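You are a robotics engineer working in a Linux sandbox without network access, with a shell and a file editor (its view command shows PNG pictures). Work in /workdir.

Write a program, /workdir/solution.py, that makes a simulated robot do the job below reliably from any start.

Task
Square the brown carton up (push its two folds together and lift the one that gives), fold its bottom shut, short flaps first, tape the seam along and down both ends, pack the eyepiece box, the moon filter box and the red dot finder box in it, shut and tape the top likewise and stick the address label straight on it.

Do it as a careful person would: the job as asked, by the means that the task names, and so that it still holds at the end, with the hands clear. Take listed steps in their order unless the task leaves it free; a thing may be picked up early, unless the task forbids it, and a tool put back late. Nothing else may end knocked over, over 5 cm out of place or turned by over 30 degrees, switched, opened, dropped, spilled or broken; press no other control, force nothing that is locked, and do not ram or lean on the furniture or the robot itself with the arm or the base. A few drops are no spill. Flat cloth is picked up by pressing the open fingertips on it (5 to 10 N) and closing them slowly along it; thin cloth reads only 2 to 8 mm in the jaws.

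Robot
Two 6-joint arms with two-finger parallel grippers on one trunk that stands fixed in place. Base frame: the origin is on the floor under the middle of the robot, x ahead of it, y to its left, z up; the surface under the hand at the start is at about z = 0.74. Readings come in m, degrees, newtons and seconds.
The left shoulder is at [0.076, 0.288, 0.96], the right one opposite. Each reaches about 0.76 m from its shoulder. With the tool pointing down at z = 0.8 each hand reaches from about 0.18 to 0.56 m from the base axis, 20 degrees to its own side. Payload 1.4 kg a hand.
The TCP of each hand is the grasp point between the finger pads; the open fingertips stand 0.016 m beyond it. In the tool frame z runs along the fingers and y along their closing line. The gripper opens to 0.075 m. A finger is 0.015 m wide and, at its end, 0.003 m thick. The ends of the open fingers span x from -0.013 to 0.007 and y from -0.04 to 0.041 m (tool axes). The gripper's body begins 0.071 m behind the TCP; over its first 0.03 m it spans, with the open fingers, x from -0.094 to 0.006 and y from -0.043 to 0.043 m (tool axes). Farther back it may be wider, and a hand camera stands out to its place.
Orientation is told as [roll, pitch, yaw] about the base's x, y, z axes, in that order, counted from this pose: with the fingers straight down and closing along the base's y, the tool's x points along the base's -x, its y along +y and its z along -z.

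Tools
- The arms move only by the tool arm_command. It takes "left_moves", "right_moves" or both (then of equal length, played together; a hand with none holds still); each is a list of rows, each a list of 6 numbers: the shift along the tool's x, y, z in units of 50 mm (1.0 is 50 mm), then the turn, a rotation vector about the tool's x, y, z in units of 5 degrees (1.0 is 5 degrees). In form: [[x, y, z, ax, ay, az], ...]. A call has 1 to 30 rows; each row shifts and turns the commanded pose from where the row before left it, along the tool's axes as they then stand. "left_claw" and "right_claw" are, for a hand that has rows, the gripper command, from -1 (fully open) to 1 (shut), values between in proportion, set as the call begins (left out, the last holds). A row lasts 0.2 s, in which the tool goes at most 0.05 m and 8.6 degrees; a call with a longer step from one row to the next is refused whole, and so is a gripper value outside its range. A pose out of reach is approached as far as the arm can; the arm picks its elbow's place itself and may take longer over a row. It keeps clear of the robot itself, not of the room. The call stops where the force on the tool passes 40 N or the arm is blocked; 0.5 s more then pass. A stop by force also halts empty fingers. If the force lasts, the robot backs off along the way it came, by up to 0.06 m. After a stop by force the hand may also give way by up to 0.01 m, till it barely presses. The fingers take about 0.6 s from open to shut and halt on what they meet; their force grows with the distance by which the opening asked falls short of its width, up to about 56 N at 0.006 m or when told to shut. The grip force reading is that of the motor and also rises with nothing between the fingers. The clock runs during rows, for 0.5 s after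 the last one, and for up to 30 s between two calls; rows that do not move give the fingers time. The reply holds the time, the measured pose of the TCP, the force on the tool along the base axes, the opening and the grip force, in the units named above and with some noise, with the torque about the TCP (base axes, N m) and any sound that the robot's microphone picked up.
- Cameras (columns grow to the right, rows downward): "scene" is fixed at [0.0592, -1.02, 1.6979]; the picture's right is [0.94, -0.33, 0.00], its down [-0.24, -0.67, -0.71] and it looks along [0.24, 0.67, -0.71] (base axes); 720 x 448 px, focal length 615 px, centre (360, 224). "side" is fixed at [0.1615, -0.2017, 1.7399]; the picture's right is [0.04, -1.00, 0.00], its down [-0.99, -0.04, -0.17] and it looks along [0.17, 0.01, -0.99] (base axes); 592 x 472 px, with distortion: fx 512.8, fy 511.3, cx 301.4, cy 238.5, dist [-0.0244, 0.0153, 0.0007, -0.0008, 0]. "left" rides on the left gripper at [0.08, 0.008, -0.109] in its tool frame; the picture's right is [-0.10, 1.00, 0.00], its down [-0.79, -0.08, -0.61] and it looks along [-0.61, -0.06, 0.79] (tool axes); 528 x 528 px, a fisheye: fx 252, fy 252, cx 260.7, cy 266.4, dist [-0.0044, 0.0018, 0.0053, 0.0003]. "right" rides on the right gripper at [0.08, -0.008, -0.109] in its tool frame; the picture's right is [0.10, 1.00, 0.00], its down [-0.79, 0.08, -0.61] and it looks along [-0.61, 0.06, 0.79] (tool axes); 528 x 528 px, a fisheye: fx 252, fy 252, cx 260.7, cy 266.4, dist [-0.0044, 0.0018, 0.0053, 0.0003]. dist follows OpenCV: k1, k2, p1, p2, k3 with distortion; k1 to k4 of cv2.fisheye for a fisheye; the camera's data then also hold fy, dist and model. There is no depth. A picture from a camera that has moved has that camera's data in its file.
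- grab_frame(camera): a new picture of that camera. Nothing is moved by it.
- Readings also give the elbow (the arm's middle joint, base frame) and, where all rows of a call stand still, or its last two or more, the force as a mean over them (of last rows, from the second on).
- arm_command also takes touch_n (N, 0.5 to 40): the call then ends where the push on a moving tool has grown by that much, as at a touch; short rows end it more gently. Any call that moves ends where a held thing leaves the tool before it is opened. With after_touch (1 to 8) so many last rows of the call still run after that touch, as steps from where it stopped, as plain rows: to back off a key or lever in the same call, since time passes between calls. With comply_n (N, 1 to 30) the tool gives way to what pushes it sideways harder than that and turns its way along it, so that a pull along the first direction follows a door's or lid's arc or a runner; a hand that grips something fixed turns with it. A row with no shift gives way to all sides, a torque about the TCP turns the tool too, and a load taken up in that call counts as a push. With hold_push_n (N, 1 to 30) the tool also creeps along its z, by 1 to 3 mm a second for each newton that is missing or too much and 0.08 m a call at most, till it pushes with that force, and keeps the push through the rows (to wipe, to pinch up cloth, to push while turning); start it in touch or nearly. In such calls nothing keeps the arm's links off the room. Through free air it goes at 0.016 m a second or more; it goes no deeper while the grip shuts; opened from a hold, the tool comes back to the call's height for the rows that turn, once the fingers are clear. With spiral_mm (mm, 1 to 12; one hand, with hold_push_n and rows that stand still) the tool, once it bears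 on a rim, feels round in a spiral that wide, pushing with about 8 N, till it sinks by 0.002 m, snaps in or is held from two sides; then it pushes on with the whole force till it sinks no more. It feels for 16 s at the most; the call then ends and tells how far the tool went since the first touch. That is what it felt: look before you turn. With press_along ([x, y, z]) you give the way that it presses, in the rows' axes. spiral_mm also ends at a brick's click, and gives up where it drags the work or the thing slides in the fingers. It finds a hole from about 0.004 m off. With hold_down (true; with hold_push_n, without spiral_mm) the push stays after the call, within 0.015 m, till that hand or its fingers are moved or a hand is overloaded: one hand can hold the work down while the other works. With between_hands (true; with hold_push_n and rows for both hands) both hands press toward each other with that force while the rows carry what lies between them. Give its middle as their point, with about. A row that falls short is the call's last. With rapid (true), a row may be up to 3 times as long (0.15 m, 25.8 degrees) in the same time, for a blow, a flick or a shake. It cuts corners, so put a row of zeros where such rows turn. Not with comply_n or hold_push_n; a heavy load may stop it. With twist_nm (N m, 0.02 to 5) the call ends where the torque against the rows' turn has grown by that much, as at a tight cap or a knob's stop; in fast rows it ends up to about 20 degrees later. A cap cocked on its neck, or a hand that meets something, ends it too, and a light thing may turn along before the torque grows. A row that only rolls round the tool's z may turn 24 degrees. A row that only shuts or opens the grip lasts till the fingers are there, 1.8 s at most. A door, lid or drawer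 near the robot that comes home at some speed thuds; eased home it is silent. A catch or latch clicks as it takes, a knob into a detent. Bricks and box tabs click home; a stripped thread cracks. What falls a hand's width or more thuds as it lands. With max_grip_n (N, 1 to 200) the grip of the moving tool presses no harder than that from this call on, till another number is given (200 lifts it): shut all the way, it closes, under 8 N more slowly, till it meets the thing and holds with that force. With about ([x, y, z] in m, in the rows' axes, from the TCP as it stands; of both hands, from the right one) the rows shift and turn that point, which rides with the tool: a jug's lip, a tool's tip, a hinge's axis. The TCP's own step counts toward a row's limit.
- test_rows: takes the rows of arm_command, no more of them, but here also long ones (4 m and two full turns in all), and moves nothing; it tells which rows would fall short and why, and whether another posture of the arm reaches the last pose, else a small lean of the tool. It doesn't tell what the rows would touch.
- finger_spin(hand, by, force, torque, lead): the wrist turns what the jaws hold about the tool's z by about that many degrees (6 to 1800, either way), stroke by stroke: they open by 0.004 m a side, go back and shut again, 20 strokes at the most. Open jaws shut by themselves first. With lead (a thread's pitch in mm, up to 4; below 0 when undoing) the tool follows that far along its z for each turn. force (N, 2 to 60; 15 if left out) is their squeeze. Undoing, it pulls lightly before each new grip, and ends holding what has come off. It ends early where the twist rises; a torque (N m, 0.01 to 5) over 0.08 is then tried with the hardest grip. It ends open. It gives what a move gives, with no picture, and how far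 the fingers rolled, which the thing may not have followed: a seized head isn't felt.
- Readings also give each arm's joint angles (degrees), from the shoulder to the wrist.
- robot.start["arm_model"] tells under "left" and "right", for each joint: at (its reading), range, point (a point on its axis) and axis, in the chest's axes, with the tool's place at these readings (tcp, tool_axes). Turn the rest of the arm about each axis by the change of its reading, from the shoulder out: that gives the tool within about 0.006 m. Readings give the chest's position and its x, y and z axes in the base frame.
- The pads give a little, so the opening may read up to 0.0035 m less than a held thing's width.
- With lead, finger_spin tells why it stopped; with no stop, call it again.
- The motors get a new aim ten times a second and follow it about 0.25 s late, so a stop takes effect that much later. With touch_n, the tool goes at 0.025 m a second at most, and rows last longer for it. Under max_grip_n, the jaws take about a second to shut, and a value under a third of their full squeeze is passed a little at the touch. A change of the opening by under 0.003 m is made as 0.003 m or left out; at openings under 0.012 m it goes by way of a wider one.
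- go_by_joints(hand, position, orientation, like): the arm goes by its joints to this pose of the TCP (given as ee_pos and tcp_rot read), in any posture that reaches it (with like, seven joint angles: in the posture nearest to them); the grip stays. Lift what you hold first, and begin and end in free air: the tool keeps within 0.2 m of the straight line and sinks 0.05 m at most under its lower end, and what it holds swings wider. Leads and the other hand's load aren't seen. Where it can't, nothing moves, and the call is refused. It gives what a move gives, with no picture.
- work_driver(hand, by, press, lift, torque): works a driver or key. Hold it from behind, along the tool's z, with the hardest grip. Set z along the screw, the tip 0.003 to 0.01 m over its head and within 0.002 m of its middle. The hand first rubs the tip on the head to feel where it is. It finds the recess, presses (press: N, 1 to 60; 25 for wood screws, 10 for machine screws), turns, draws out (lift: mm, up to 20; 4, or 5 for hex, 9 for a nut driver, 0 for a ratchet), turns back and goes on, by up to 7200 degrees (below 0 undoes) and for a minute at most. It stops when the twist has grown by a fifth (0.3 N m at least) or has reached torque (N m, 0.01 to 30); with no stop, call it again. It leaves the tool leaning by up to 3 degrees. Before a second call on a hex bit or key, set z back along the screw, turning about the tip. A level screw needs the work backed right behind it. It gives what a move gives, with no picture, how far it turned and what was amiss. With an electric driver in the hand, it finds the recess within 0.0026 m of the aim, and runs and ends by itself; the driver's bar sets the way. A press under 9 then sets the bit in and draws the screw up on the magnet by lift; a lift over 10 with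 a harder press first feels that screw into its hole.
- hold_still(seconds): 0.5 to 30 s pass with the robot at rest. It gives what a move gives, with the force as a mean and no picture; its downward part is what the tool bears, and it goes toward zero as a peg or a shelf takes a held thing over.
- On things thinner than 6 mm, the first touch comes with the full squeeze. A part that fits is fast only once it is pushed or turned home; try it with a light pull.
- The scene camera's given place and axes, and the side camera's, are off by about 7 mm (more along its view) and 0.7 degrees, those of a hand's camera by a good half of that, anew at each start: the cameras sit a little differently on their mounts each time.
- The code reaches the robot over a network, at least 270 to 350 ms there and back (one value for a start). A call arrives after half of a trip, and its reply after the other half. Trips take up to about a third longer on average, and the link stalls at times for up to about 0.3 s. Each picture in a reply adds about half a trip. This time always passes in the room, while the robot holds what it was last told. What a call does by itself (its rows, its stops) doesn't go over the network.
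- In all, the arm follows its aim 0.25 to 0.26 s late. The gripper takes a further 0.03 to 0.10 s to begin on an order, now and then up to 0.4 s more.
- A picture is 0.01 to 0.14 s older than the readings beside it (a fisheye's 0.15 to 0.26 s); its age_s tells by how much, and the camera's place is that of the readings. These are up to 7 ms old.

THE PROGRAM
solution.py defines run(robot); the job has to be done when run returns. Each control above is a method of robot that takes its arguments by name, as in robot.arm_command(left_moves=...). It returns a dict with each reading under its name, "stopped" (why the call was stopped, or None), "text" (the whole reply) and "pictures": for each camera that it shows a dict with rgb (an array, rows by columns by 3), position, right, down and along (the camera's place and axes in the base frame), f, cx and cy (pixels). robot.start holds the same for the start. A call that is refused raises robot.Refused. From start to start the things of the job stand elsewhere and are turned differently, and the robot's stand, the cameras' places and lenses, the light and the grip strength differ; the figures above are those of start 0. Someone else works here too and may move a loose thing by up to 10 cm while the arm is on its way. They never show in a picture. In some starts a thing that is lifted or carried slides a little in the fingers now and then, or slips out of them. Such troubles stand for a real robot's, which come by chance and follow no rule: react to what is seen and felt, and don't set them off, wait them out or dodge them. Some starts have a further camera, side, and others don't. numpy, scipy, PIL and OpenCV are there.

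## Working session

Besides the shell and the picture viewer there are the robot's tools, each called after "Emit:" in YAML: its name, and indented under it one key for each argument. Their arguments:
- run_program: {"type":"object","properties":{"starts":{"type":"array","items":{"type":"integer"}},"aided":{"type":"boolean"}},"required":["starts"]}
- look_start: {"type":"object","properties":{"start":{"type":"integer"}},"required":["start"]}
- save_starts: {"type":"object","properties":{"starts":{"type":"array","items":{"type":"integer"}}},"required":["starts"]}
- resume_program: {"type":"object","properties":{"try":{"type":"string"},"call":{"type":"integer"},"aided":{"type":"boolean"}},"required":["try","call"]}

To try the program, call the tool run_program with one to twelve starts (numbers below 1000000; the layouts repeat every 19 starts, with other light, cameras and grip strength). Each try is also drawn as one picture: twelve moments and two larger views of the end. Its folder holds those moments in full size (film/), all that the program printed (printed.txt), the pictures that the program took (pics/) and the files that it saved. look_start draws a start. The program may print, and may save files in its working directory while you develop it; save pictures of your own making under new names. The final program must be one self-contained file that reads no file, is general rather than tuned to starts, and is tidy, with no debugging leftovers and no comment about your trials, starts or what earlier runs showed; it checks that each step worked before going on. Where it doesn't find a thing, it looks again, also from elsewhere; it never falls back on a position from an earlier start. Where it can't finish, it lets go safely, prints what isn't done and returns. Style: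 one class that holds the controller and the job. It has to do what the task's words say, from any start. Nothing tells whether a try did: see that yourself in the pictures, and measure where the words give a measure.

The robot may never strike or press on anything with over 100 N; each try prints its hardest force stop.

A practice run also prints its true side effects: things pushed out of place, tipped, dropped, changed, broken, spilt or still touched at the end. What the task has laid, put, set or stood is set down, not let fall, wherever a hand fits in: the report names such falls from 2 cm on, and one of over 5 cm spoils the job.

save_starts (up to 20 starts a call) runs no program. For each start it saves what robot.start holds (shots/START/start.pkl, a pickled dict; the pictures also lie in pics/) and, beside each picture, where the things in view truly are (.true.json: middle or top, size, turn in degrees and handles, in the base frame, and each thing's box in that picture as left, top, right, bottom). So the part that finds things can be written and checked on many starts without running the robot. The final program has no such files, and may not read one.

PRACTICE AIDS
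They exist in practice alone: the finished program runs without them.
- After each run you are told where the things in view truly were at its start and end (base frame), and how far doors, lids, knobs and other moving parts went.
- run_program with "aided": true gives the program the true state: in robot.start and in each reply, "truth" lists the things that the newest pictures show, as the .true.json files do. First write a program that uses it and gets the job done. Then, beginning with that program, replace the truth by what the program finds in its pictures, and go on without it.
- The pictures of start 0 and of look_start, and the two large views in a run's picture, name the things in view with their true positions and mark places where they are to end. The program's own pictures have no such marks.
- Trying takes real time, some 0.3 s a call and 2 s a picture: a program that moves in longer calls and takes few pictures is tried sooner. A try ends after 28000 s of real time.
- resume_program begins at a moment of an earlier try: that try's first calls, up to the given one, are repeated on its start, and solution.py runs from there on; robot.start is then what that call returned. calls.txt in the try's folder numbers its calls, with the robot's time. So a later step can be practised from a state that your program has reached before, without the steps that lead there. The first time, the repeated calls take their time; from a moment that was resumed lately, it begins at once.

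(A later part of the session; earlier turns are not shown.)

Emit:
run_program:
  starts: [4,5,7,18]
  aided: true

```text
start 4: the program crashed; ended at 3 s after 2 calls; force stops 0; side effects: none; picture: runs/049_start4/film.png
truly, at the start (base frame, m): brown carton middle [0.44, -0.12, 0.742], turned -90.0 degrees; eyepiece box middle [0.439, 0.325, 0.771], turned -99.0 degrees; brown carton inside top [0.395, -0.12, 0.818], turned -90.0 degrees; moon filter box middle [0.428, 0.256, 0.761], turned -99.0 degrees; red dot finder box middle [0.417, 0.187, 0.769], turned -99.0 degrees; address label middle [0.564, 0.16, 0.815], turned -90.0 degrees; brown carton left bottom flap middle [0.355, -0.09, 0.748], turned to 0.0 degrees (shut 90.0, open 0.0); brown carton front bottom flap middle [0.351, -0.12, 0.742], turned to 0.0 degrees (shut 90.0, open 0.0); goods board middle [0.428, 0.256, 0.744], turned -99.0 degrees; brown carton left wall middle [0.44, -0.09, 0.748], turned to 2.0 degrees (shut 90.0, open 0.0); brown carton back bottom flap middle [0.351, -0.27, 0.751], turned to 0.0 degrees (shut 90.0, open 0.0); brown carton right bottom flap middle [0.355, -0.3, 0.744], turned to -0.0 degrees (shut 90.0, open 0.0); brown carton back wall middle [0.44, -0.27, 0.751], turned to 178.0 degrees (shut 90.0, open 0.0); brown carton left top flap middle [0.525, -0.09, 0.748], turned to 0.0 degrees (shut 90.0, open 0.0); brown carton front top flap middle [0.529, -0.12, 0.742], turned to 0.0 degrees (shut 90.0, open 0.0); brown carton right wall middle [0.44, -0.3, 0.744], turned to 2.0 degrees (shut 90.0, open 0.0)
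truly, at the end (base frame, m): brown carton middle [0.44, -0.12, 0.742], turned -90.0 degrees; eyepiece box middle [0.439, 0.325, 0.771], turned -99.0 degrees; brown carton inside top [0.395, -0.12, 0.818], turned -90.0 degrees; moon filter box middle [0.428, 0.256, 0.761], turned -99.0 degrees; red dot finder box middle [0.417, 0.187, 0.769], turned -99.0 degrees; address label middle [0.564, 0.16, 0.815], turned -90.0 degrees; brown carton back bottom flap middle [0.351, -0.27, 0.751], turned to 0.0 degrees (shut 90.0, open 0.0); brown carton right bottom flap middle [0.355, -0.3, 0.744], turned to -0.0 degrees (shut 90.0, open 0.0); goods board middle [0.428, 0.256, 0.744], turned -99.0 degrees; brown carton back wall middle [0.44, -0.27, 0.751], turned to 178.0 degrees (shut 90.0, open 0.0); brown carton right wall middle [0.44, -0.3, 0.744], turned to 2.0 degrees (shut 90.0, open 0.0); red tape gun middle [0.46, -0.439, 0.769], turned 0.0 degrees; brown carton back top flap middle [0.529, -0.27, 0.751], turned to 0.0 degrees (shut 90.0, open 0.0); brown carton front bottom flap middle [0.351, -0.12, 0.742], turned to 0.0 degrees (shut 90.0, open 0.0); label feeder middle [0.59, 0.16, 0.777], turned -90.0 degrees; brown carton left bottom flap middle [0.355, -0.09, 0.748], turned to 0.0 degrees (shut 90.0, open 0.0)
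truly, parts that move: brown carton left bottom flap turns from 90 (shut) to 0 (open) degrees: 0 at the start, 0 to 0 on the way, 0 at the end; brown carton front bottom flap turns from 90 (shut) to 0 (open) degrees: 0 at the start, 0 to 0 on the way, 0 at the end; brown carton left wall turns from 90 (shut) to 0 (open) degrees: 2 at the start, 2 to 2 on the way, 2 at the end; brown carton back bottom flap turns from 90 (shut) to 0 (open) degrees: 0 at the start, 0 to 0 on the way, 0 at the end; brown carton right bottom flap turns from 90 (shut) to 0 (open) degrees: -0 at the start, -0 to -0 on the way, -0 at the end; brown carton back wall turns from 90 (shut) to 0 (open) degrees: 178 at the start, 178 to 178 on the way, 178 at the end; brown carton left top flap turns from 90 (shut) to 0 (open) degrees: 0 at the start, 0 to 0 on the way, 0 at the end; brown carton front top flap turns from 90 (shut) to 0 (open) degrees: 0 at the start, 0 to 0 on the way, 0 at the end
Traceback (most recent call last):
  File "/workdir/dev/devjob.py", line 76, in survey
    try: super().survey()
         ~~~~~~~~~~~~~~^^
  File "/workdir/dev/job.py", line 1240, in survey
    views += [self.view(name) for name in HANDS]
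              ~~~~~~~~~^^^^^^
  File "/workdir/dev/devjob.py", line 51, in view
    v=super().view(camera,reply)
  File "/workdir/dev/job.py", line 1182, in view
    view = View(camera, reply["pictures"][camera], self.read_joints(camera) if camera in HANDS else None)
                                                   ~~~~~~~~~~~~~~~~^^^^^^^^
  File "/workdir/dev/job.py", line 1072, in read_joints
    axes = Rotation.from_euler("xyz", self.reading[f"{name}_tcp_rot"], degrees=True).as_matrix() @ TOOL_DOWN
                                      ~~~~~~~~~~~~^^^^^^^^^^^^^^^^^^^
KeyError: 'left_tcp_rot'

During handling of the above exception, another exception occurred:

Traceback (most recent call last):
  File "solution.py", line 14, in run
    D(robot).steps(['survey','once'])
    ~~~~~~~~~~~~~~^^^^^^^^^^^^^^^^^^^
  File "/workdir/dev/devjob.py", line 93, in steps
    try: getattr(s,n)()
         ~~~~~~~~~~~~^^
  File "/workdir/dev/devjob.py", line 78, in survey
    o=f'  survey sc{mm(list(s.scores.values()),100)}'
                            ^^^^^^^^
AttributeError: 'D' object has no attribute 'scores'

start 5: the program crashed; ended at 3 s after 2 calls; force stops 0; side effects: none; picture: runs/049_start5/film.png
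truly, at the start (base frame, m): brown carton middle [0.406, -0.152, 0.742], turned -72.0 degrees; eyepiece box middle [0.453, 0.121, 0.771], turned 122.0 degrees; brown carton inside top [0.363, -0.166, 0.819], turned -72.0 degrees; moon filter box middle [0.416, 0.18, 0.761], turned 122.0 degrees; red dot finder box middle [0.379, 0.239, 0.769], turned 122.0 degrees; address label middle [0.59, 0.117, 0.815], turned -75.0 degrees; goods board middle [0.416, 0.18, 0.744], turned 122.0 degrees; brown carton left bottom flap middle [0.316, -0.15, 0.748], turned to 0.0 degrees (shut 90.0, open 0.0); brown carton front bottom flap middle [0.321, -0.179, 0.742], turned to -0.0 degrees (shut 90.0, open 0.0); brown carton left wall middle [0.396, -0.123, 0.748], turned to 2.0 degrees (shut 90.0, open 0.0); brown carton back bottom flap middle [0.368, -0.322, 0.751], turned to 0.0 degrees (shut 90.0, open 0.0); brown carton left top flap middle [0.477, -0.097, 0.748], turned to 0.0 degrees (shut 90.0, open 0.0); brown carton front top flap middle [0.49, -0.125, 0.742], turned to -0.0 degrees (shut 90.0, open 0.0); brown carton back wall middle [0.452, -0.295, 0.751], turned to 178.0 degrees (shut 90.0, open 0.0); brown carton right bottom flap middle [0.381, -0.349, 0.744], turned to -0.0 degrees (shut 90.0, open 0.0); label feeder middle [0.616, 0.123, 0.777], turned -75.0 degrees
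truly, at the end (base frame, m): brown carton middle [0.406, -0.152, 0.742], turned -72.0 degrees; eyepiece box middle [0.453, 0.121, 0.771], turned 122.0 degrees; brown carton inside top [0.363, -0.166, 0.819], turned -72.0 degrees; moon filter box middle [0.416, 0.18, 0.761], turned 122.0 degrees; red dot finder box middle [0.379, 0.239, 0.769], turned 122.0 degrees; address label middle [0.59, 0.117, 0.815], turned -75.0 degrees; brown carton back bottom flap middle [0.368, -0.322, 0.751], turned to 0.0 degrees (shut 90.0, open 0.0); brown carton right bottom flap middle [0.381, -0.349, 0.744], turned to -0.0 degrees (shut 90.0, open 0.0); goods board middle [0.416, 0.18, 0.744], turned 122.0 degrees; brown carton back wall middle [0.452, -0.295, 0.751], turned to 178.0 degrees (shut 90.0, open 0.0); brown carton right wall middle [0.461, -0.323, 0.744], turned to 2.0 degrees (shut 90.0, open 0.0); brown carton front bottom flap middle [0.321, -0.179, 0.742], turned to -0.0 degrees (shut 90.0, open 0.0); brown carton left bottom flap middle [0.316, -0.15, 0.748], turned to 0.0 degrees (shut 90.0, open 0.0); red tape gun middle [0.458, -0.506, 0.769], turned 8.0 degrees; brown carton back top flap middle [0.537, -0.267, 0.751], turned to 0.0 degrees (shut 90.0, open 0.0); brown carton right top flap middle [0.542, -0.297, 0.744], turned to -0.0 degrees (shut 90.0, open 0.0)
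truly, parts that move: brown carton left bottom flap turns from 90 (shut) to 0 (open) degrees: 0 at the start, 0 to 0 on the way, 0 at the end; brown carton front bottom flap turns from 90 (shut) to 0 (open) degrees: -0 at the start, -0 to -0 on the way, -0 at the end; brown carton left wall turns from 90 (shut) to 0 (open) degrees: 2 at the start, 2 to 2 on the way, 2 at the end; brown carton back bottom flap turns from 90 (shut) to 0 (open) degrees: 0 at the start, 0 to 0 on the way, 0 at the end; brown carton left top flap turns from 90 (shut) to 0 (open) degrees: 0 at the start, 0 to 0 on the way, 0 at the end; brown carton front top flap turns from 90 (shut) to 0 (open) degrees: -0 at the start, -0 to -0 on the way, -0 at the end; brown carton back wall turns from 90 (shut) to 0 (open) degrees: 178 at the start, 178 to 178 on the way, 178 at the end; brown carton right bottom flap turns from 90 (shut) to 0 (open) degrees: -0 at the start, -0 to -0 on the way, -0 at the end
Traceback (most recent call last):
  File "/workdir/dev/devjob.py", line 76, in survey
    try: super().survey()
         ~~~~~~~~~~~~~~^^
  File "/workdir/dev/job.py", line 1240, in survey
    views += [self.view(name) for name in HANDS]
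              ~~~~~~~~~^^^^^^
  File "/workdir/dev/devjob.py", line 51, in view
    v=super().view(camera,reply)
  File "/workdir/dev/job.py", line 1182, in view
    view = View(camera, reply["pictures"][camera], self.read_joints(camera) if camera in HANDS else None)
                                                   ~~~~~~~~~~~~~~~~^^^^^^^^
  File "/workdir/dev/job.py", line 1072, in read_joints
    axes = Rotation.from_euler("xyz", self.reading[f"{name}_tcp_rot"], degrees=True).as_matrix() @ TOOL_DOWN
                                      ~~~~~~~~~~~~^^^^^^^^^^^^^^^^^^^
KeyError: 'left_tcp_rot'

During handling of the above exception, another exception occurred:

Traceback (most recent call last):
  File "solution.py", line 14, in run
    D(robot).steps(['survey','once'])
    ~~~~~~~~~~~~~~^^^^^^^^^^^^^^^^^^^
  File "/workdir/dev/devjob.py", line 93, in steps
    try: getattr(s,n)()
         ~~~~~~~~~~~~^^
  File "/workdir/dev/devjob.py", line 78, in survey
    o=f'  survey sc{mm(list(s.scores.values()),100)}'
                            ^^^^^^^^
AttributeError: 'D' object has no attribute 'scores'

start 7: the program crashed; ended at 3 s after 2 calls; force stops 0; side effects: none; picture: runs/049_start7/film.png
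truly, at the start (base frame, m): brown carton middle [0.497, -0.099, 0.742], turned -75.0 degrees; eyepiece box middle [0.462, 0.297, 0.771], turned -101.0 degrees; brown carton inside top [0.454, -0.111, 0.818], turned -75.0 degrees; moon filter box middle [0.449, 0.228, 0.761], turned -101.0 degrees; red dot finder box middle [0.436, 0.159, 0.769], turned -101.0 degrees; address label middle [0.611, 0.138, 0.815], turned -60.0 degrees; brown carton left bottom flap middle [0.407, -0.092, 0.748], turned to 0.0 degrees (shut 90.0, open 0.0); brown carton front bottom flap middle [0.411, -0.122, 0.742], turned to 0.0 degrees (shut 90.0, open 0.0); brown carton left wall middle [0.489, -0.07, 0.748], turned to 2.0 degrees (shut 90.0, open 0.0); goods board middle [0.449, 0.228, 0.744], turned -101.0 degrees; brown carton back bottom flap middle [0.449, -0.267, 0.751], turned to 0.0 degrees (shut 90.0, open 0.0); brown carton right bottom flap middle [0.461, -0.295, 0.744], turned to -0.0 degrees (shut 90.0, open 0.0); brown carton back wall middle [0.535, -0.244, 0.751], turned to 178.0 degrees (shut 90.0, open 0.0); brown carton left top flap middle [0.571, -0.048, 0.748], turned to 0.0 degrees (shut 90.0, open 0.0); brown carton front top flap middle [0.583, -0.076, 0.742], turned to 0.0 degrees (shut 90.0, open 0.0); brown carton right wall middle [0.543, -0.273, 0.744], turned to 2.0 degrees (shut 90.0, open 0.0)
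truly, at the end (base frame, m): brown carton middle [0.497, -0.099, 0.742], turned -75.0 degrees; eyepiece box middle [0.462, 0.297, 0.771], turned -101.0 degrees; brown carton inside top [0.454, -0.111, 0.818], turned -75.0 degrees; moon filter box middle [0.449, 0.228, 0.761], turned -101.0 degrees; red dot finder box middle [0.436, 0.159, 0.769], turned -101.0 degrees; address label middle [0.611, 0.138, 0.815], turned -60.0 degrees; goods board middle [0.449, 0.228, 0.744], turned -101.0 degrees; brown carton back bottom flap middle [0.449, -0.267, 0.751], turned to 0.0 degrees (shut 90.0, open 0.0); brown carton right bottom flap middle [0.461, -0.295, 0.744], turned to -0.0 degrees (shut 90.0, open 0.0); brown carton back wall middle [0.535, -0.244, 0.751], turned to 178.0 degrees (shut 90.0, open 0.0); brown carton right wall middle [0.543, -0.273, 0.744], turned to 2.0 degrees (shut 90.0, open 0.0); brown carton front bottom flap middle [0.411, -0.122, 0.742], turned to 0.0 degrees (shut 90.0, open 0.0); brown carton left bottom flap middle [0.407, -0.092, 0.748], turned to 0.0 degrees (shut 90.0, open 0.0); label feeder middle [0.633, 0.151, 0.777], turned -60.0 degrees; red tape gun middle [0.561, -0.511, 0.769], turned -1.0 degrees; brown carton left wall middle [0.489, -0.07, 0.748], turned to 2.0 degrees (shut 90.0, open 0.0)
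truly, parts that move: brown carton left bottom flap turns from 90 (shut) to 0 (open) degrees: 0 at the start, 0 to 0 on the way, 0 at the end; brown carton front bottom flap turns from 90 (shut) to 0 (open) degrees: 0 at the start, 0 to 0 on the way, 0 at the end; brown carton left wall turns from 90 (shut) to 0 (open) degrees: 2 at the start, 2 to 2 on the way, 2 at the end; brown carton back bottom flap turns from 90 (shut) to 0 (open) degrees: 0 at the start, 0 to 0 on the way, 0 at the end; brown carton right bottom flap turns from 90 (shut) to 0 (open) degrees: -0 at the start, -0 to -0 on the way, -0 at the end; brown carton back wall turns from 90 (shut) to 0 (open) degrees: 178 at the start, 178 to 178 on the way, 178 at the end; brown carton left top flap turns from 90 (shut) to 0 (open) degrees: 0 at the start, 0 to 0 on the way, 0 at the end; brown carton front top flap turns from 90 (shut) to 0 (open) degrees: 0 at the start, 0 to 0 on the way, 0 at the end
Traceback (most recent call last):
  File "/workdir/dev/devjob.py", line 76, in survey
    try: super().survey()
         ~~~~~~~~~~~~~~^^
  File "/workdir/dev/job.py", line 1240, in survey
    views += [self.view(name) for name in HANDS]
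              ~~~~~~~~~^^^^^^
  File "/workdir/dev/devjob.py", line 51, in view
    v=super().view(camera,reply)
  File "/workdir/dev/job.py", line 1182, in view
    view = View(camera, reply["pictures"][camera], self.read_joints(camera) if camera in HANDS else None)
                                                   ~~~~~~~~~~~~~~~~^^^^^^^^
  File "/workdir/dev/job.py", line 1072, in read_joints
    axes = Rotation.from_euler("xyz", self.reading[f"{name}_tcp_rot"], degrees=True).as_matrix() @ TOOL_DOWN
                                      ~~~~~~~~~~~~^^^^^^^^^^^^^^^^^^^
KeyError: 'left_tcp_rot'

During handling of the above exception, another exception occurred:

Traceback (most recent call last):
  File "solution.py", line 14, in run
    D(robot).steps(['survey','once'])
    ~~~~~~~~~~~~~~^^^^^^^^^^^^^^^^^^^
  File "/workdir/dev/devjob.py", line 93, in steps
    try: getattr(s,n)()
         ~~~~~~~~~~~~^^
  File "/workdir/dev/devjob.py", line 78, in survey
    o=f'  survey sc{mm(list(s.scores.values()),100)}'
                            ^^^^^^^^
AttributeError: 'D' object has no attribute 'scores'

start 18: the program crashed; ended at 3 s after 2 calls; force stops 0; side effects: none; picture: runs/049_start18/film.png
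truly, at the start (base frame, m): brown carton middle [0.328, -0.139, 0.742], turned -64.0 degrees; eyepiece box middle [0.271, 0.162, 0.771], turned 39.0 degrees; brown carton inside top [0.289, -0.159, 0.818], turned -64.0 degrees; moon filter box middle [0.326, 0.206, 0.761], turned 39.0 degrees; red dot finder box middle [0.381, 0.25, 0.769], turned 39.0 degrees; address label middle [0.493, 0.209, 0.815], turned -94.0 degrees; brown carton left wall middle [0.315, -0.112, 0.748], turned to 2.0 degrees (shut 90.0, open 0.0); brown carton left bottom flap middle [0.239, -0.15, 0.748], turned to 0.0 degrees (shut 90.0, open 0.0); brown carton front bottom flap middle [0.249, -0.179, 0.742], turned to 0.0 degrees (shut 90.0, open 0.0); brown carton left top flap middle [0.391, -0.075, 0.748], turned to 0.0 degrees (shut 90.0, open 0.0); brown carton front top flap middle [0.408, -0.1, 0.742], turned to 0.0 degrees (shut 90.0, open 0.0); brown carton back wall middle [0.395, -0.274, 0.751], turned to 178.0 degrees (shut 90.0, open 0.0); brown carton back bottom flap middle [0.316, -0.313, 0.751], turned to 0.0 degrees (shut 90.0, open 0.0); brown carton back top flap middle [0.475, -0.234, 0.751], turned to 0.0 degrees (shut 90.0, open 0.0); brown carton right wall middle [0.409, -0.301, 0.744], turned to 2.0 degrees (shut 90.0, open 0.0); goods board middle [0.326, 0.206, 0.744], turned 39.0 degrees
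truly, at the end (base frame, m): brown carton middle [0.328, -0.139, 0.742], turned -64.0 degrees; eyepiece box middle [0.271, 0.162, 0.771], turned 39.0 degrees; brown carton inside top [0.289, -0.159, 0.818], turned -64.0 degrees; moon filter box middle [0.326, 0.206, 0.761], turned 39.0 degrees; red dot finder box middle [0.381, 0.25, 0.769], turned 39.0 degrees; address label middle [0.493, 0.209, 0.815], turned -94.0 degrees; goods board middle [0.326, 0.206, 0.744], turned 39.0 degrees; brown carton back bottom flap middle [0.316, -0.313, 0.751], turned to 0.0 degrees (shut 90.0, open 0.0); brown carton right bottom flap middle [0.333, -0.338, 0.744], turned to -0.0 degrees (shut 90.0, open 0.0); brown carton back wall middle [0.395, -0.274, 0.751], turned to 178.0 degrees (shut 90.0, open 0.0); brown carton right wall middle [0.409, -0.301, 0.744], turned to 2.0 degrees (shut 90.0, open 0.0); red tape gun middle [0.394, -0.478, 0.769], turned 1.0 degrees; label feeder middle [0.519, 0.208, 0.777], turned -94.0 degrees; brown carton back top flap middle [0.475, -0.234, 0.751], turned to 0.0 degrees (shut 90.0, open 0.0); brown carton right top flap middle [0.485, -0.263, 0.744], turned to -0.0 degrees (shut 90.0, open 0.0); brown carton front bottom flap middle [0.249, -0.179, 0.742], turned to 0.0 degrees (shut 90.0, open 0.0)
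truly, parts that move: brown carton left wall turns from 90 (shut) to 0 (open) degrees: 2 at the start, 2 to 2 on the way, 2 at the end; brown carton left bottom flap turns from 90 (shut) to 0 (open) degrees: 0 at the start, 0 to 0 on the way, 0 at the end; brown carton front bottom flap turns from 90 (shut) to 0 (open) degrees: 0 at the start, 0 to 0 on the way, 0 at the end; brown carton left top flap turns from 90 (shut) to 0 (open) degrees: 0 at the start, 0 to 0 on the way, 0 at the end; brown carton front top flap turns from 90 (shut) to 0 (open) degrees: 0 at the start, 0 to 0 on the way, 0 at the end; brown carton back wall turns from 90 (shut) to 0 (open) degrees: 178 at the start, 178 to 178 on the way, 178 at the end; brown carton back bottom flap turns from 90 (shut) to 0 (open) degrees: 0 at the start, 0 to 0 on the way, 0 at the end; brown carton back top flap turns from 90 (shut) to 0 (open) degrees: 0 at the start, 0 to 0 on the way, 0 at the end
Traceback (most recent call last):
  File "/workdir/dev/devjob.py", line 76, in survey
    try: super().survey()
         ~~~~~~~~~~~~~~^^
  File "/workdir/dev/job.py", line 1240, in survey
    views += [self.view(name) for name in HANDS]
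              ~~~~~~~~~^^^^^^
  File "/workdir/dev/devjob.py", line 51, in view
    v=super().view(camera,reply)
  File "/workdir/dev/job.py", line 1182, in view
    view = View(camera, reply["pictures"][camera], self.read_joints(camera) if camera in HANDS else None)
                                                   ~~~~~~~~~~~~~~~~^^^^^^^^
  File "/workdir/dev/job.py", line 1072, in read_joints
    axes = Rotation.from_euler("xyz", self.reading[f"{name}_tcp_rot"], degrees=True).as_matrix() @ TOOL_DOWN
                                      ~~~~~~~~~~~~^^^^^^^^^^^^^^^^^^^
KeyError: 'left_tcp_rot'

During handling of the above exception, another exception occurred:

Traceback (most recent call last):
  File "solution.py", line 14, in run
    D(robot).steps(['survey','once'])
    ~~~~~~~~~~~~~~^^^^^^^^^^^^^^^^^^^
  File "/workdir/dev/devjob.py", line 93, in steps
    try: getattr(s,n)()
         ~~~~~~~~~~~~^^
  File "/workdir/dev/devjob.py", line 78, in survey
    o=f'  survey sc{mm(list(s.scores.values()),100)}'
                            ^^^^^^^^
AttributeError: 'D' object has no attribute 'scores'
```

Emit:
run_program:
  starts: [4]
  aided: true

```text
start 4: the program ran to its end; ended at 85 s after 51 calls; force stops 0; side effects: none; picture: runs/050_start4/film.png
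truly, at the start (base frame, m): brown carton middle [0.44, -0.12, 0.742], turned -90.0 degrees; eyepiece box middle [0.439, 0.325, 0.771], turned -99.0 degrees; brown carton inside top [0.395, -0.12, 0.818], turned -90.0 degrees; moon filter box middle [0.428, 0.256, 0.761], turned -99.0 degrees; red dot finder box middle [0.417, 0.187, 0.769], turned -99.0 degrees; address label middle [0.564, 0.16, 0.815], turned -90.0 degrees; brown carton left bottom flap middle [0.355, -0.09, 0.748], turned to 0.0 degrees (shut 90.0, open 0.0); brown carton front bottom flap middle [0.351, -0.12, 0.742], turned to 0.0 degrees (shut 90.0, open 0.0); goods board middle [0.428, 0.256, 0.744], turned -99.0 degrees; brown carton left wall middle [0.44, -0.09, 0.748], turned to 2.0 degrees (shut 90.0, open 0.0); brown carton back bottom flap middle [0.351, -0.27, 0.751], turned to 0.0 degrees (shut 90.0, open 0.0); brown carton right bottom flap middle [0.355, -0.3, 0.744], turned to -0.0 degrees (shut 90.0, open 0.0); brown carton back wall middle [0.44, -0.27, 0.751], turned to 178.0 degrees (shut 90.0, open 0.0); brown carton left top flap middle [0.525, -0.09, 0.748], turned to 0.0 degrees (shut 90.0, open 0.0); brown carton front top flap middle [0.529, -0.12, 0.742], turned to 0.0 degrees (shut 90.0, open 0.0); brown carton right wall middle [0.44, -0.3, 0.744], turned to 2.0 degrees (shut 90.0, open 0.0)
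truly, at the end (base frame, m): brown carton middle [0.356, -0.099, 0.742], turned -92.0 degrees; eyepiece box middle [0.439, 0.325, 0.771], turned -99.0 degrees; brown carton inside top [0.311, -0.098, 0.818], turned -92.0 degrees; moon filter box middle [0.428, 0.256, 0.761], turned -99.0 degrees; red dot finder box middle [0.417, 0.187, 0.769], turned -99.0 degrees; address label middle [0.564, 0.16, 0.815], turned -90.0 degrees; brown carton back wall middle [0.352, -0.209, 0.848], turned to 136.8 degrees (shut 90.0, open 0.0); brown carton back bottom flap middle [0.263, -0.206, 0.848], turned to 0.0 degrees (shut 90.0, open 0.0); brown carton left wall middle [0.358, -0.048, 0.796], turned to 43.2 degrees (shut 90.0, open 0.0); brown carton back top flap middle [0.441, -0.212, 0.848], turned to 0.0 degrees (shut 90.0, open 0.0); brown carton left top flap middle [0.443, -0.051, 0.796], turned to 1.4 degrees (shut 90.0, open 0.0); brown carton left bottom flap middle [0.273, -0.045, 0.796], turned to 0.0 degrees (shut 90.0, open 0.0); brown carton right wall middle [0.35, -0.26, 0.794], turned to 43.2 degrees (shut 90.0, open 0.0); brown carton right bottom flap middle [0.266, -0.257, 0.794], turned to -0.0 degrees (shut 90.0, open 0.0); brown carton right top flap middle [0.435, -0.263, 0.794], turned to -0.0 degrees (shut 90.0, open 0.0); brown carton front top flap middle [0.445, -0.102, 0.742], turned to 0.1 degrees (shut 90.0, open 0.0)
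truly, parts that move: brown carton left bottom flap turns from 90 (shut) to 0 (open) degrees: 0 at the start, 0 to 0 on the way, 0 at the end; brown carton front bottom flap turns from 90 (shut) to 0 (open) degrees: 0 at the start, 0 to 0.1 on the way, 0.1 at the end; brown carton left wall turns from 90 (shut) to 0 (open) degrees: 2 at the start, 2 to 128.3 on the way, 43.2 at the end; brown carton back bottom flap turns from 90 (shut) to 0 (open) degrees: 0 at the start, 0 to 0 on the way, 0 at the end; brown carton right bottom flap turns from 90 (shut) to 0 (open) degrees: -0 at the start, -0 to -0 on the way, -0 at the end; brown carton back wall turns from 90 (shut) to 0 (open) degrees: 178 at the start, 51.7 to 178 on the way, 136.8 at the end; brown carton left top flap turns from 90 (shut) to 0 (open) degrees: 0 at the start, 0 to 1.8 on the way, 1.4 at the end; brown carton front top flap turns from 90 (shut) to 0 (open) degrees: 0 at the start, 0 to 0.1 on the way, 0.1 at the end
  survey sc82,84,72,65,67,86,82,63 eye -5,0 y-0 gun -3,4 y0 fee -6,1 y0 car -3,2 sign 638,-138
== 16 survey t=15 cpu=7 wall=23
  track 23 sc63 at 357,-173,746 y-90 err -3,-4,-0 y0.4 W2/2 fl 0,0,0,0 {} guess 10,-10,0 y-0
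== 23 dragged t=35 cpu=10 wall=42
opened True
  track 51 sc24 at 357,-108,818 y-90 err 3,46,23 y2.4 W82/43 fl 0,0,0,0 {} guess 0,0,0 y0
UNFINISHED once: the carton was lost from sight
```

```bash
cd /workdir && sed -n '7,200p' runs/050_start4/trace.txt | cut -c1-170
```

```text
== 16 survey t=15 cpu=7 wall=23
  16 drag l0.8/t18a90c44 r0.3/t9a-30c-75
[17] 27 travel |l 437,-98,802 e3,-1,5 F2,-2,-0 w0 |r 436,-300,798 e0,-2,6 F0,-1,0 w0 
[18] 30 follow |l 431,-92,767 e23,-18,34 F3,-0,8 w0 |r 436,-297,765 e9,-4,15 F1,-2,6 w0 
[19] 33 follow |l 345,-59,794 e-2,6,-11 F1,-1,-1 w0 |r 347,-270,799 e-4,-1,-4 F0,0,-1 w0 C=360,-94,742,-90,0
[20] 35 travel |l 277,-80,959 e2,-1,-3 F0,-1,1 w0 |r 315,-249,971 e3,-0,-3 F0,0,-0 w0 
  track 23 sc63 at 357,-173,746 y-90 err -3,-4,-0 y0.4 W2/2 fl 0,0,0,0 {} guess 10,-10,0 y-0
== 23 dragged t=35 cpu=10 wall=42
  23 push_folds l1.7/t30a84c-180 r0.9/t6a-90c-180
[24] 41 travel |l 347,34,786 e3,-0,4 F-0,-0,1 w0 |r 357,-373,786 e-2,3,2 F-2,0,0 w0 
[25] 42 follow |l 347,34,786 e3,-0,4 F-1,0,1 w0 |r 357,-373,786 e-2,3,2 F0,0,-0 w0 
[26] 44 follow |l 343,34,755 e3,-2,9 F0,1,5 w0 |r 352,-373,754 e3,0,5 F-3,1,1 w0 
[27] 46 follow |l 345,14,756 e-3,20,-5 F-1,5,2 w0 |r 349,-352,755 e4,-20,-4 F0,-5,-1 w0 
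[28] 47 follow |l 346,12,757 e-11,48,-27 F-3,14,2 w0 |r 347,-350,755 e15,-54,-10 F2,-14,-0 w0 C=358,-95,742,-90,0
[29] 49 follow |l 346,12,757 e-12,54,-36 F-1,14,0 w0 |r 348,-348,771 e11,-57,-12 F-0,-15,-0 w0 C=358,-95,746,-90,3
[30] 50 follow |l 347,11,758 e-13,65,-46 F-2,18,0 w0 |r 347,-347,771 e17,-69,-14 F-0,-17,1 w0 
[31] 51 follow |l 347,11,759 e-13,75,-57 F-2,20,-0 w0 |r 347,-346,771 e24,-80,-16 F2,-20,-0 w0 
[32] 52 follow |l 347,10,759 e-12,85,-68 F-2,24,0 w0 |r 346,-345,773 e26,-91,-23 F1,-23,1 w0 C=357,-95,742,-90,0 W=9
[33] 54 follow |l 348,9,760 e-10,95,-79 F1,24,-1 w0 |r 345,-343,777 e28,-101,-26 F1,-25,2 w0 
[34] 54 follow |l 348,8,760 e-9,100,-88 F-2,28,3 w0 |r 345,-343,781 e30,-108,-28 F-0,-26,2 w0 W=12
[35] 57 follow |l 347,13,757 e-4,36,-22 F0,8,1 w0 |r 348,-307,858 e2,-38,-4 F0,-7,4 w0 W=46
[36] 60 follow |l 348,16,756 e3,7,-0 F1,2,1 w0 |r 344,-155,886 e-10,-23,1 F-2,-6,1 w0 C=351,-135,751,-92,5 W=128 lT=2
[37] 64 follow |l 348,17,755 e9,-7,12 F1,0,4 w0 |r 345,-313,858 e-1,-3,6 F-1,-0,2 w0 C=355,-95,742,-92,0 W=42
[38] 65 follow |l 348,17,755 e9,-7,12 F-0,1,5 w0 |r 344,-335,888 e-2,1,-4 F1,0,-2 w0 
opened True
  38 overbend r0.1/t9a-90c-165
[39] 67 travel |l 348,17,755 e9,-7,12 F1,0,2 w0 |r 361,-220,931 e-2,-2,3 F-0,0,0 w0 
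[40] 69 follow |l 348,17,755 e4,-3,8 F1,2,4 w0 |r 360,-217,894 e2,-1,6 F-1,0,0 w0 
[41] 71 follow |l 349,12,757 e1,6,0 F-0,0,-0 w0 |r 359,-102,893 e-4,-3,4 F-2,-1,-0 w0 C=356,-99,742,-92,0
[42] 73 follow |l 346,136,905 e-2,-1,-6 F0,0,-1 w0 |r 359,-102,893 e-4,-3,4 F-1,-1,-0 w0 
[43] 77 follow |l 347,136,905 e-2,-1,-5 F-0,-0,-1 w0 |r 359,-184,940 e-2,-0,-6 F1,1,-1 w0 
[44] 80 travel |l 396,42,993 e-1,4,-3 F-2,0,0 w0 |r 332,-196,1041 e3,0,0 F1,1,2 w0 
[48] 83 travel |l 363,-8,1036 e1,0,-7 F-0,-0,-1 w0 |r 323,-156,1053 e-2,-1,-1 F-1,-0,-1 w0 
  track 51 sc24 at 357,-108,818 y-90 err 3,46,23 y2.4 W82/43 fl 0,0,0,0 {} guess 0,0,0 y0
UNFINISHED once: the carton was lost from sight
```

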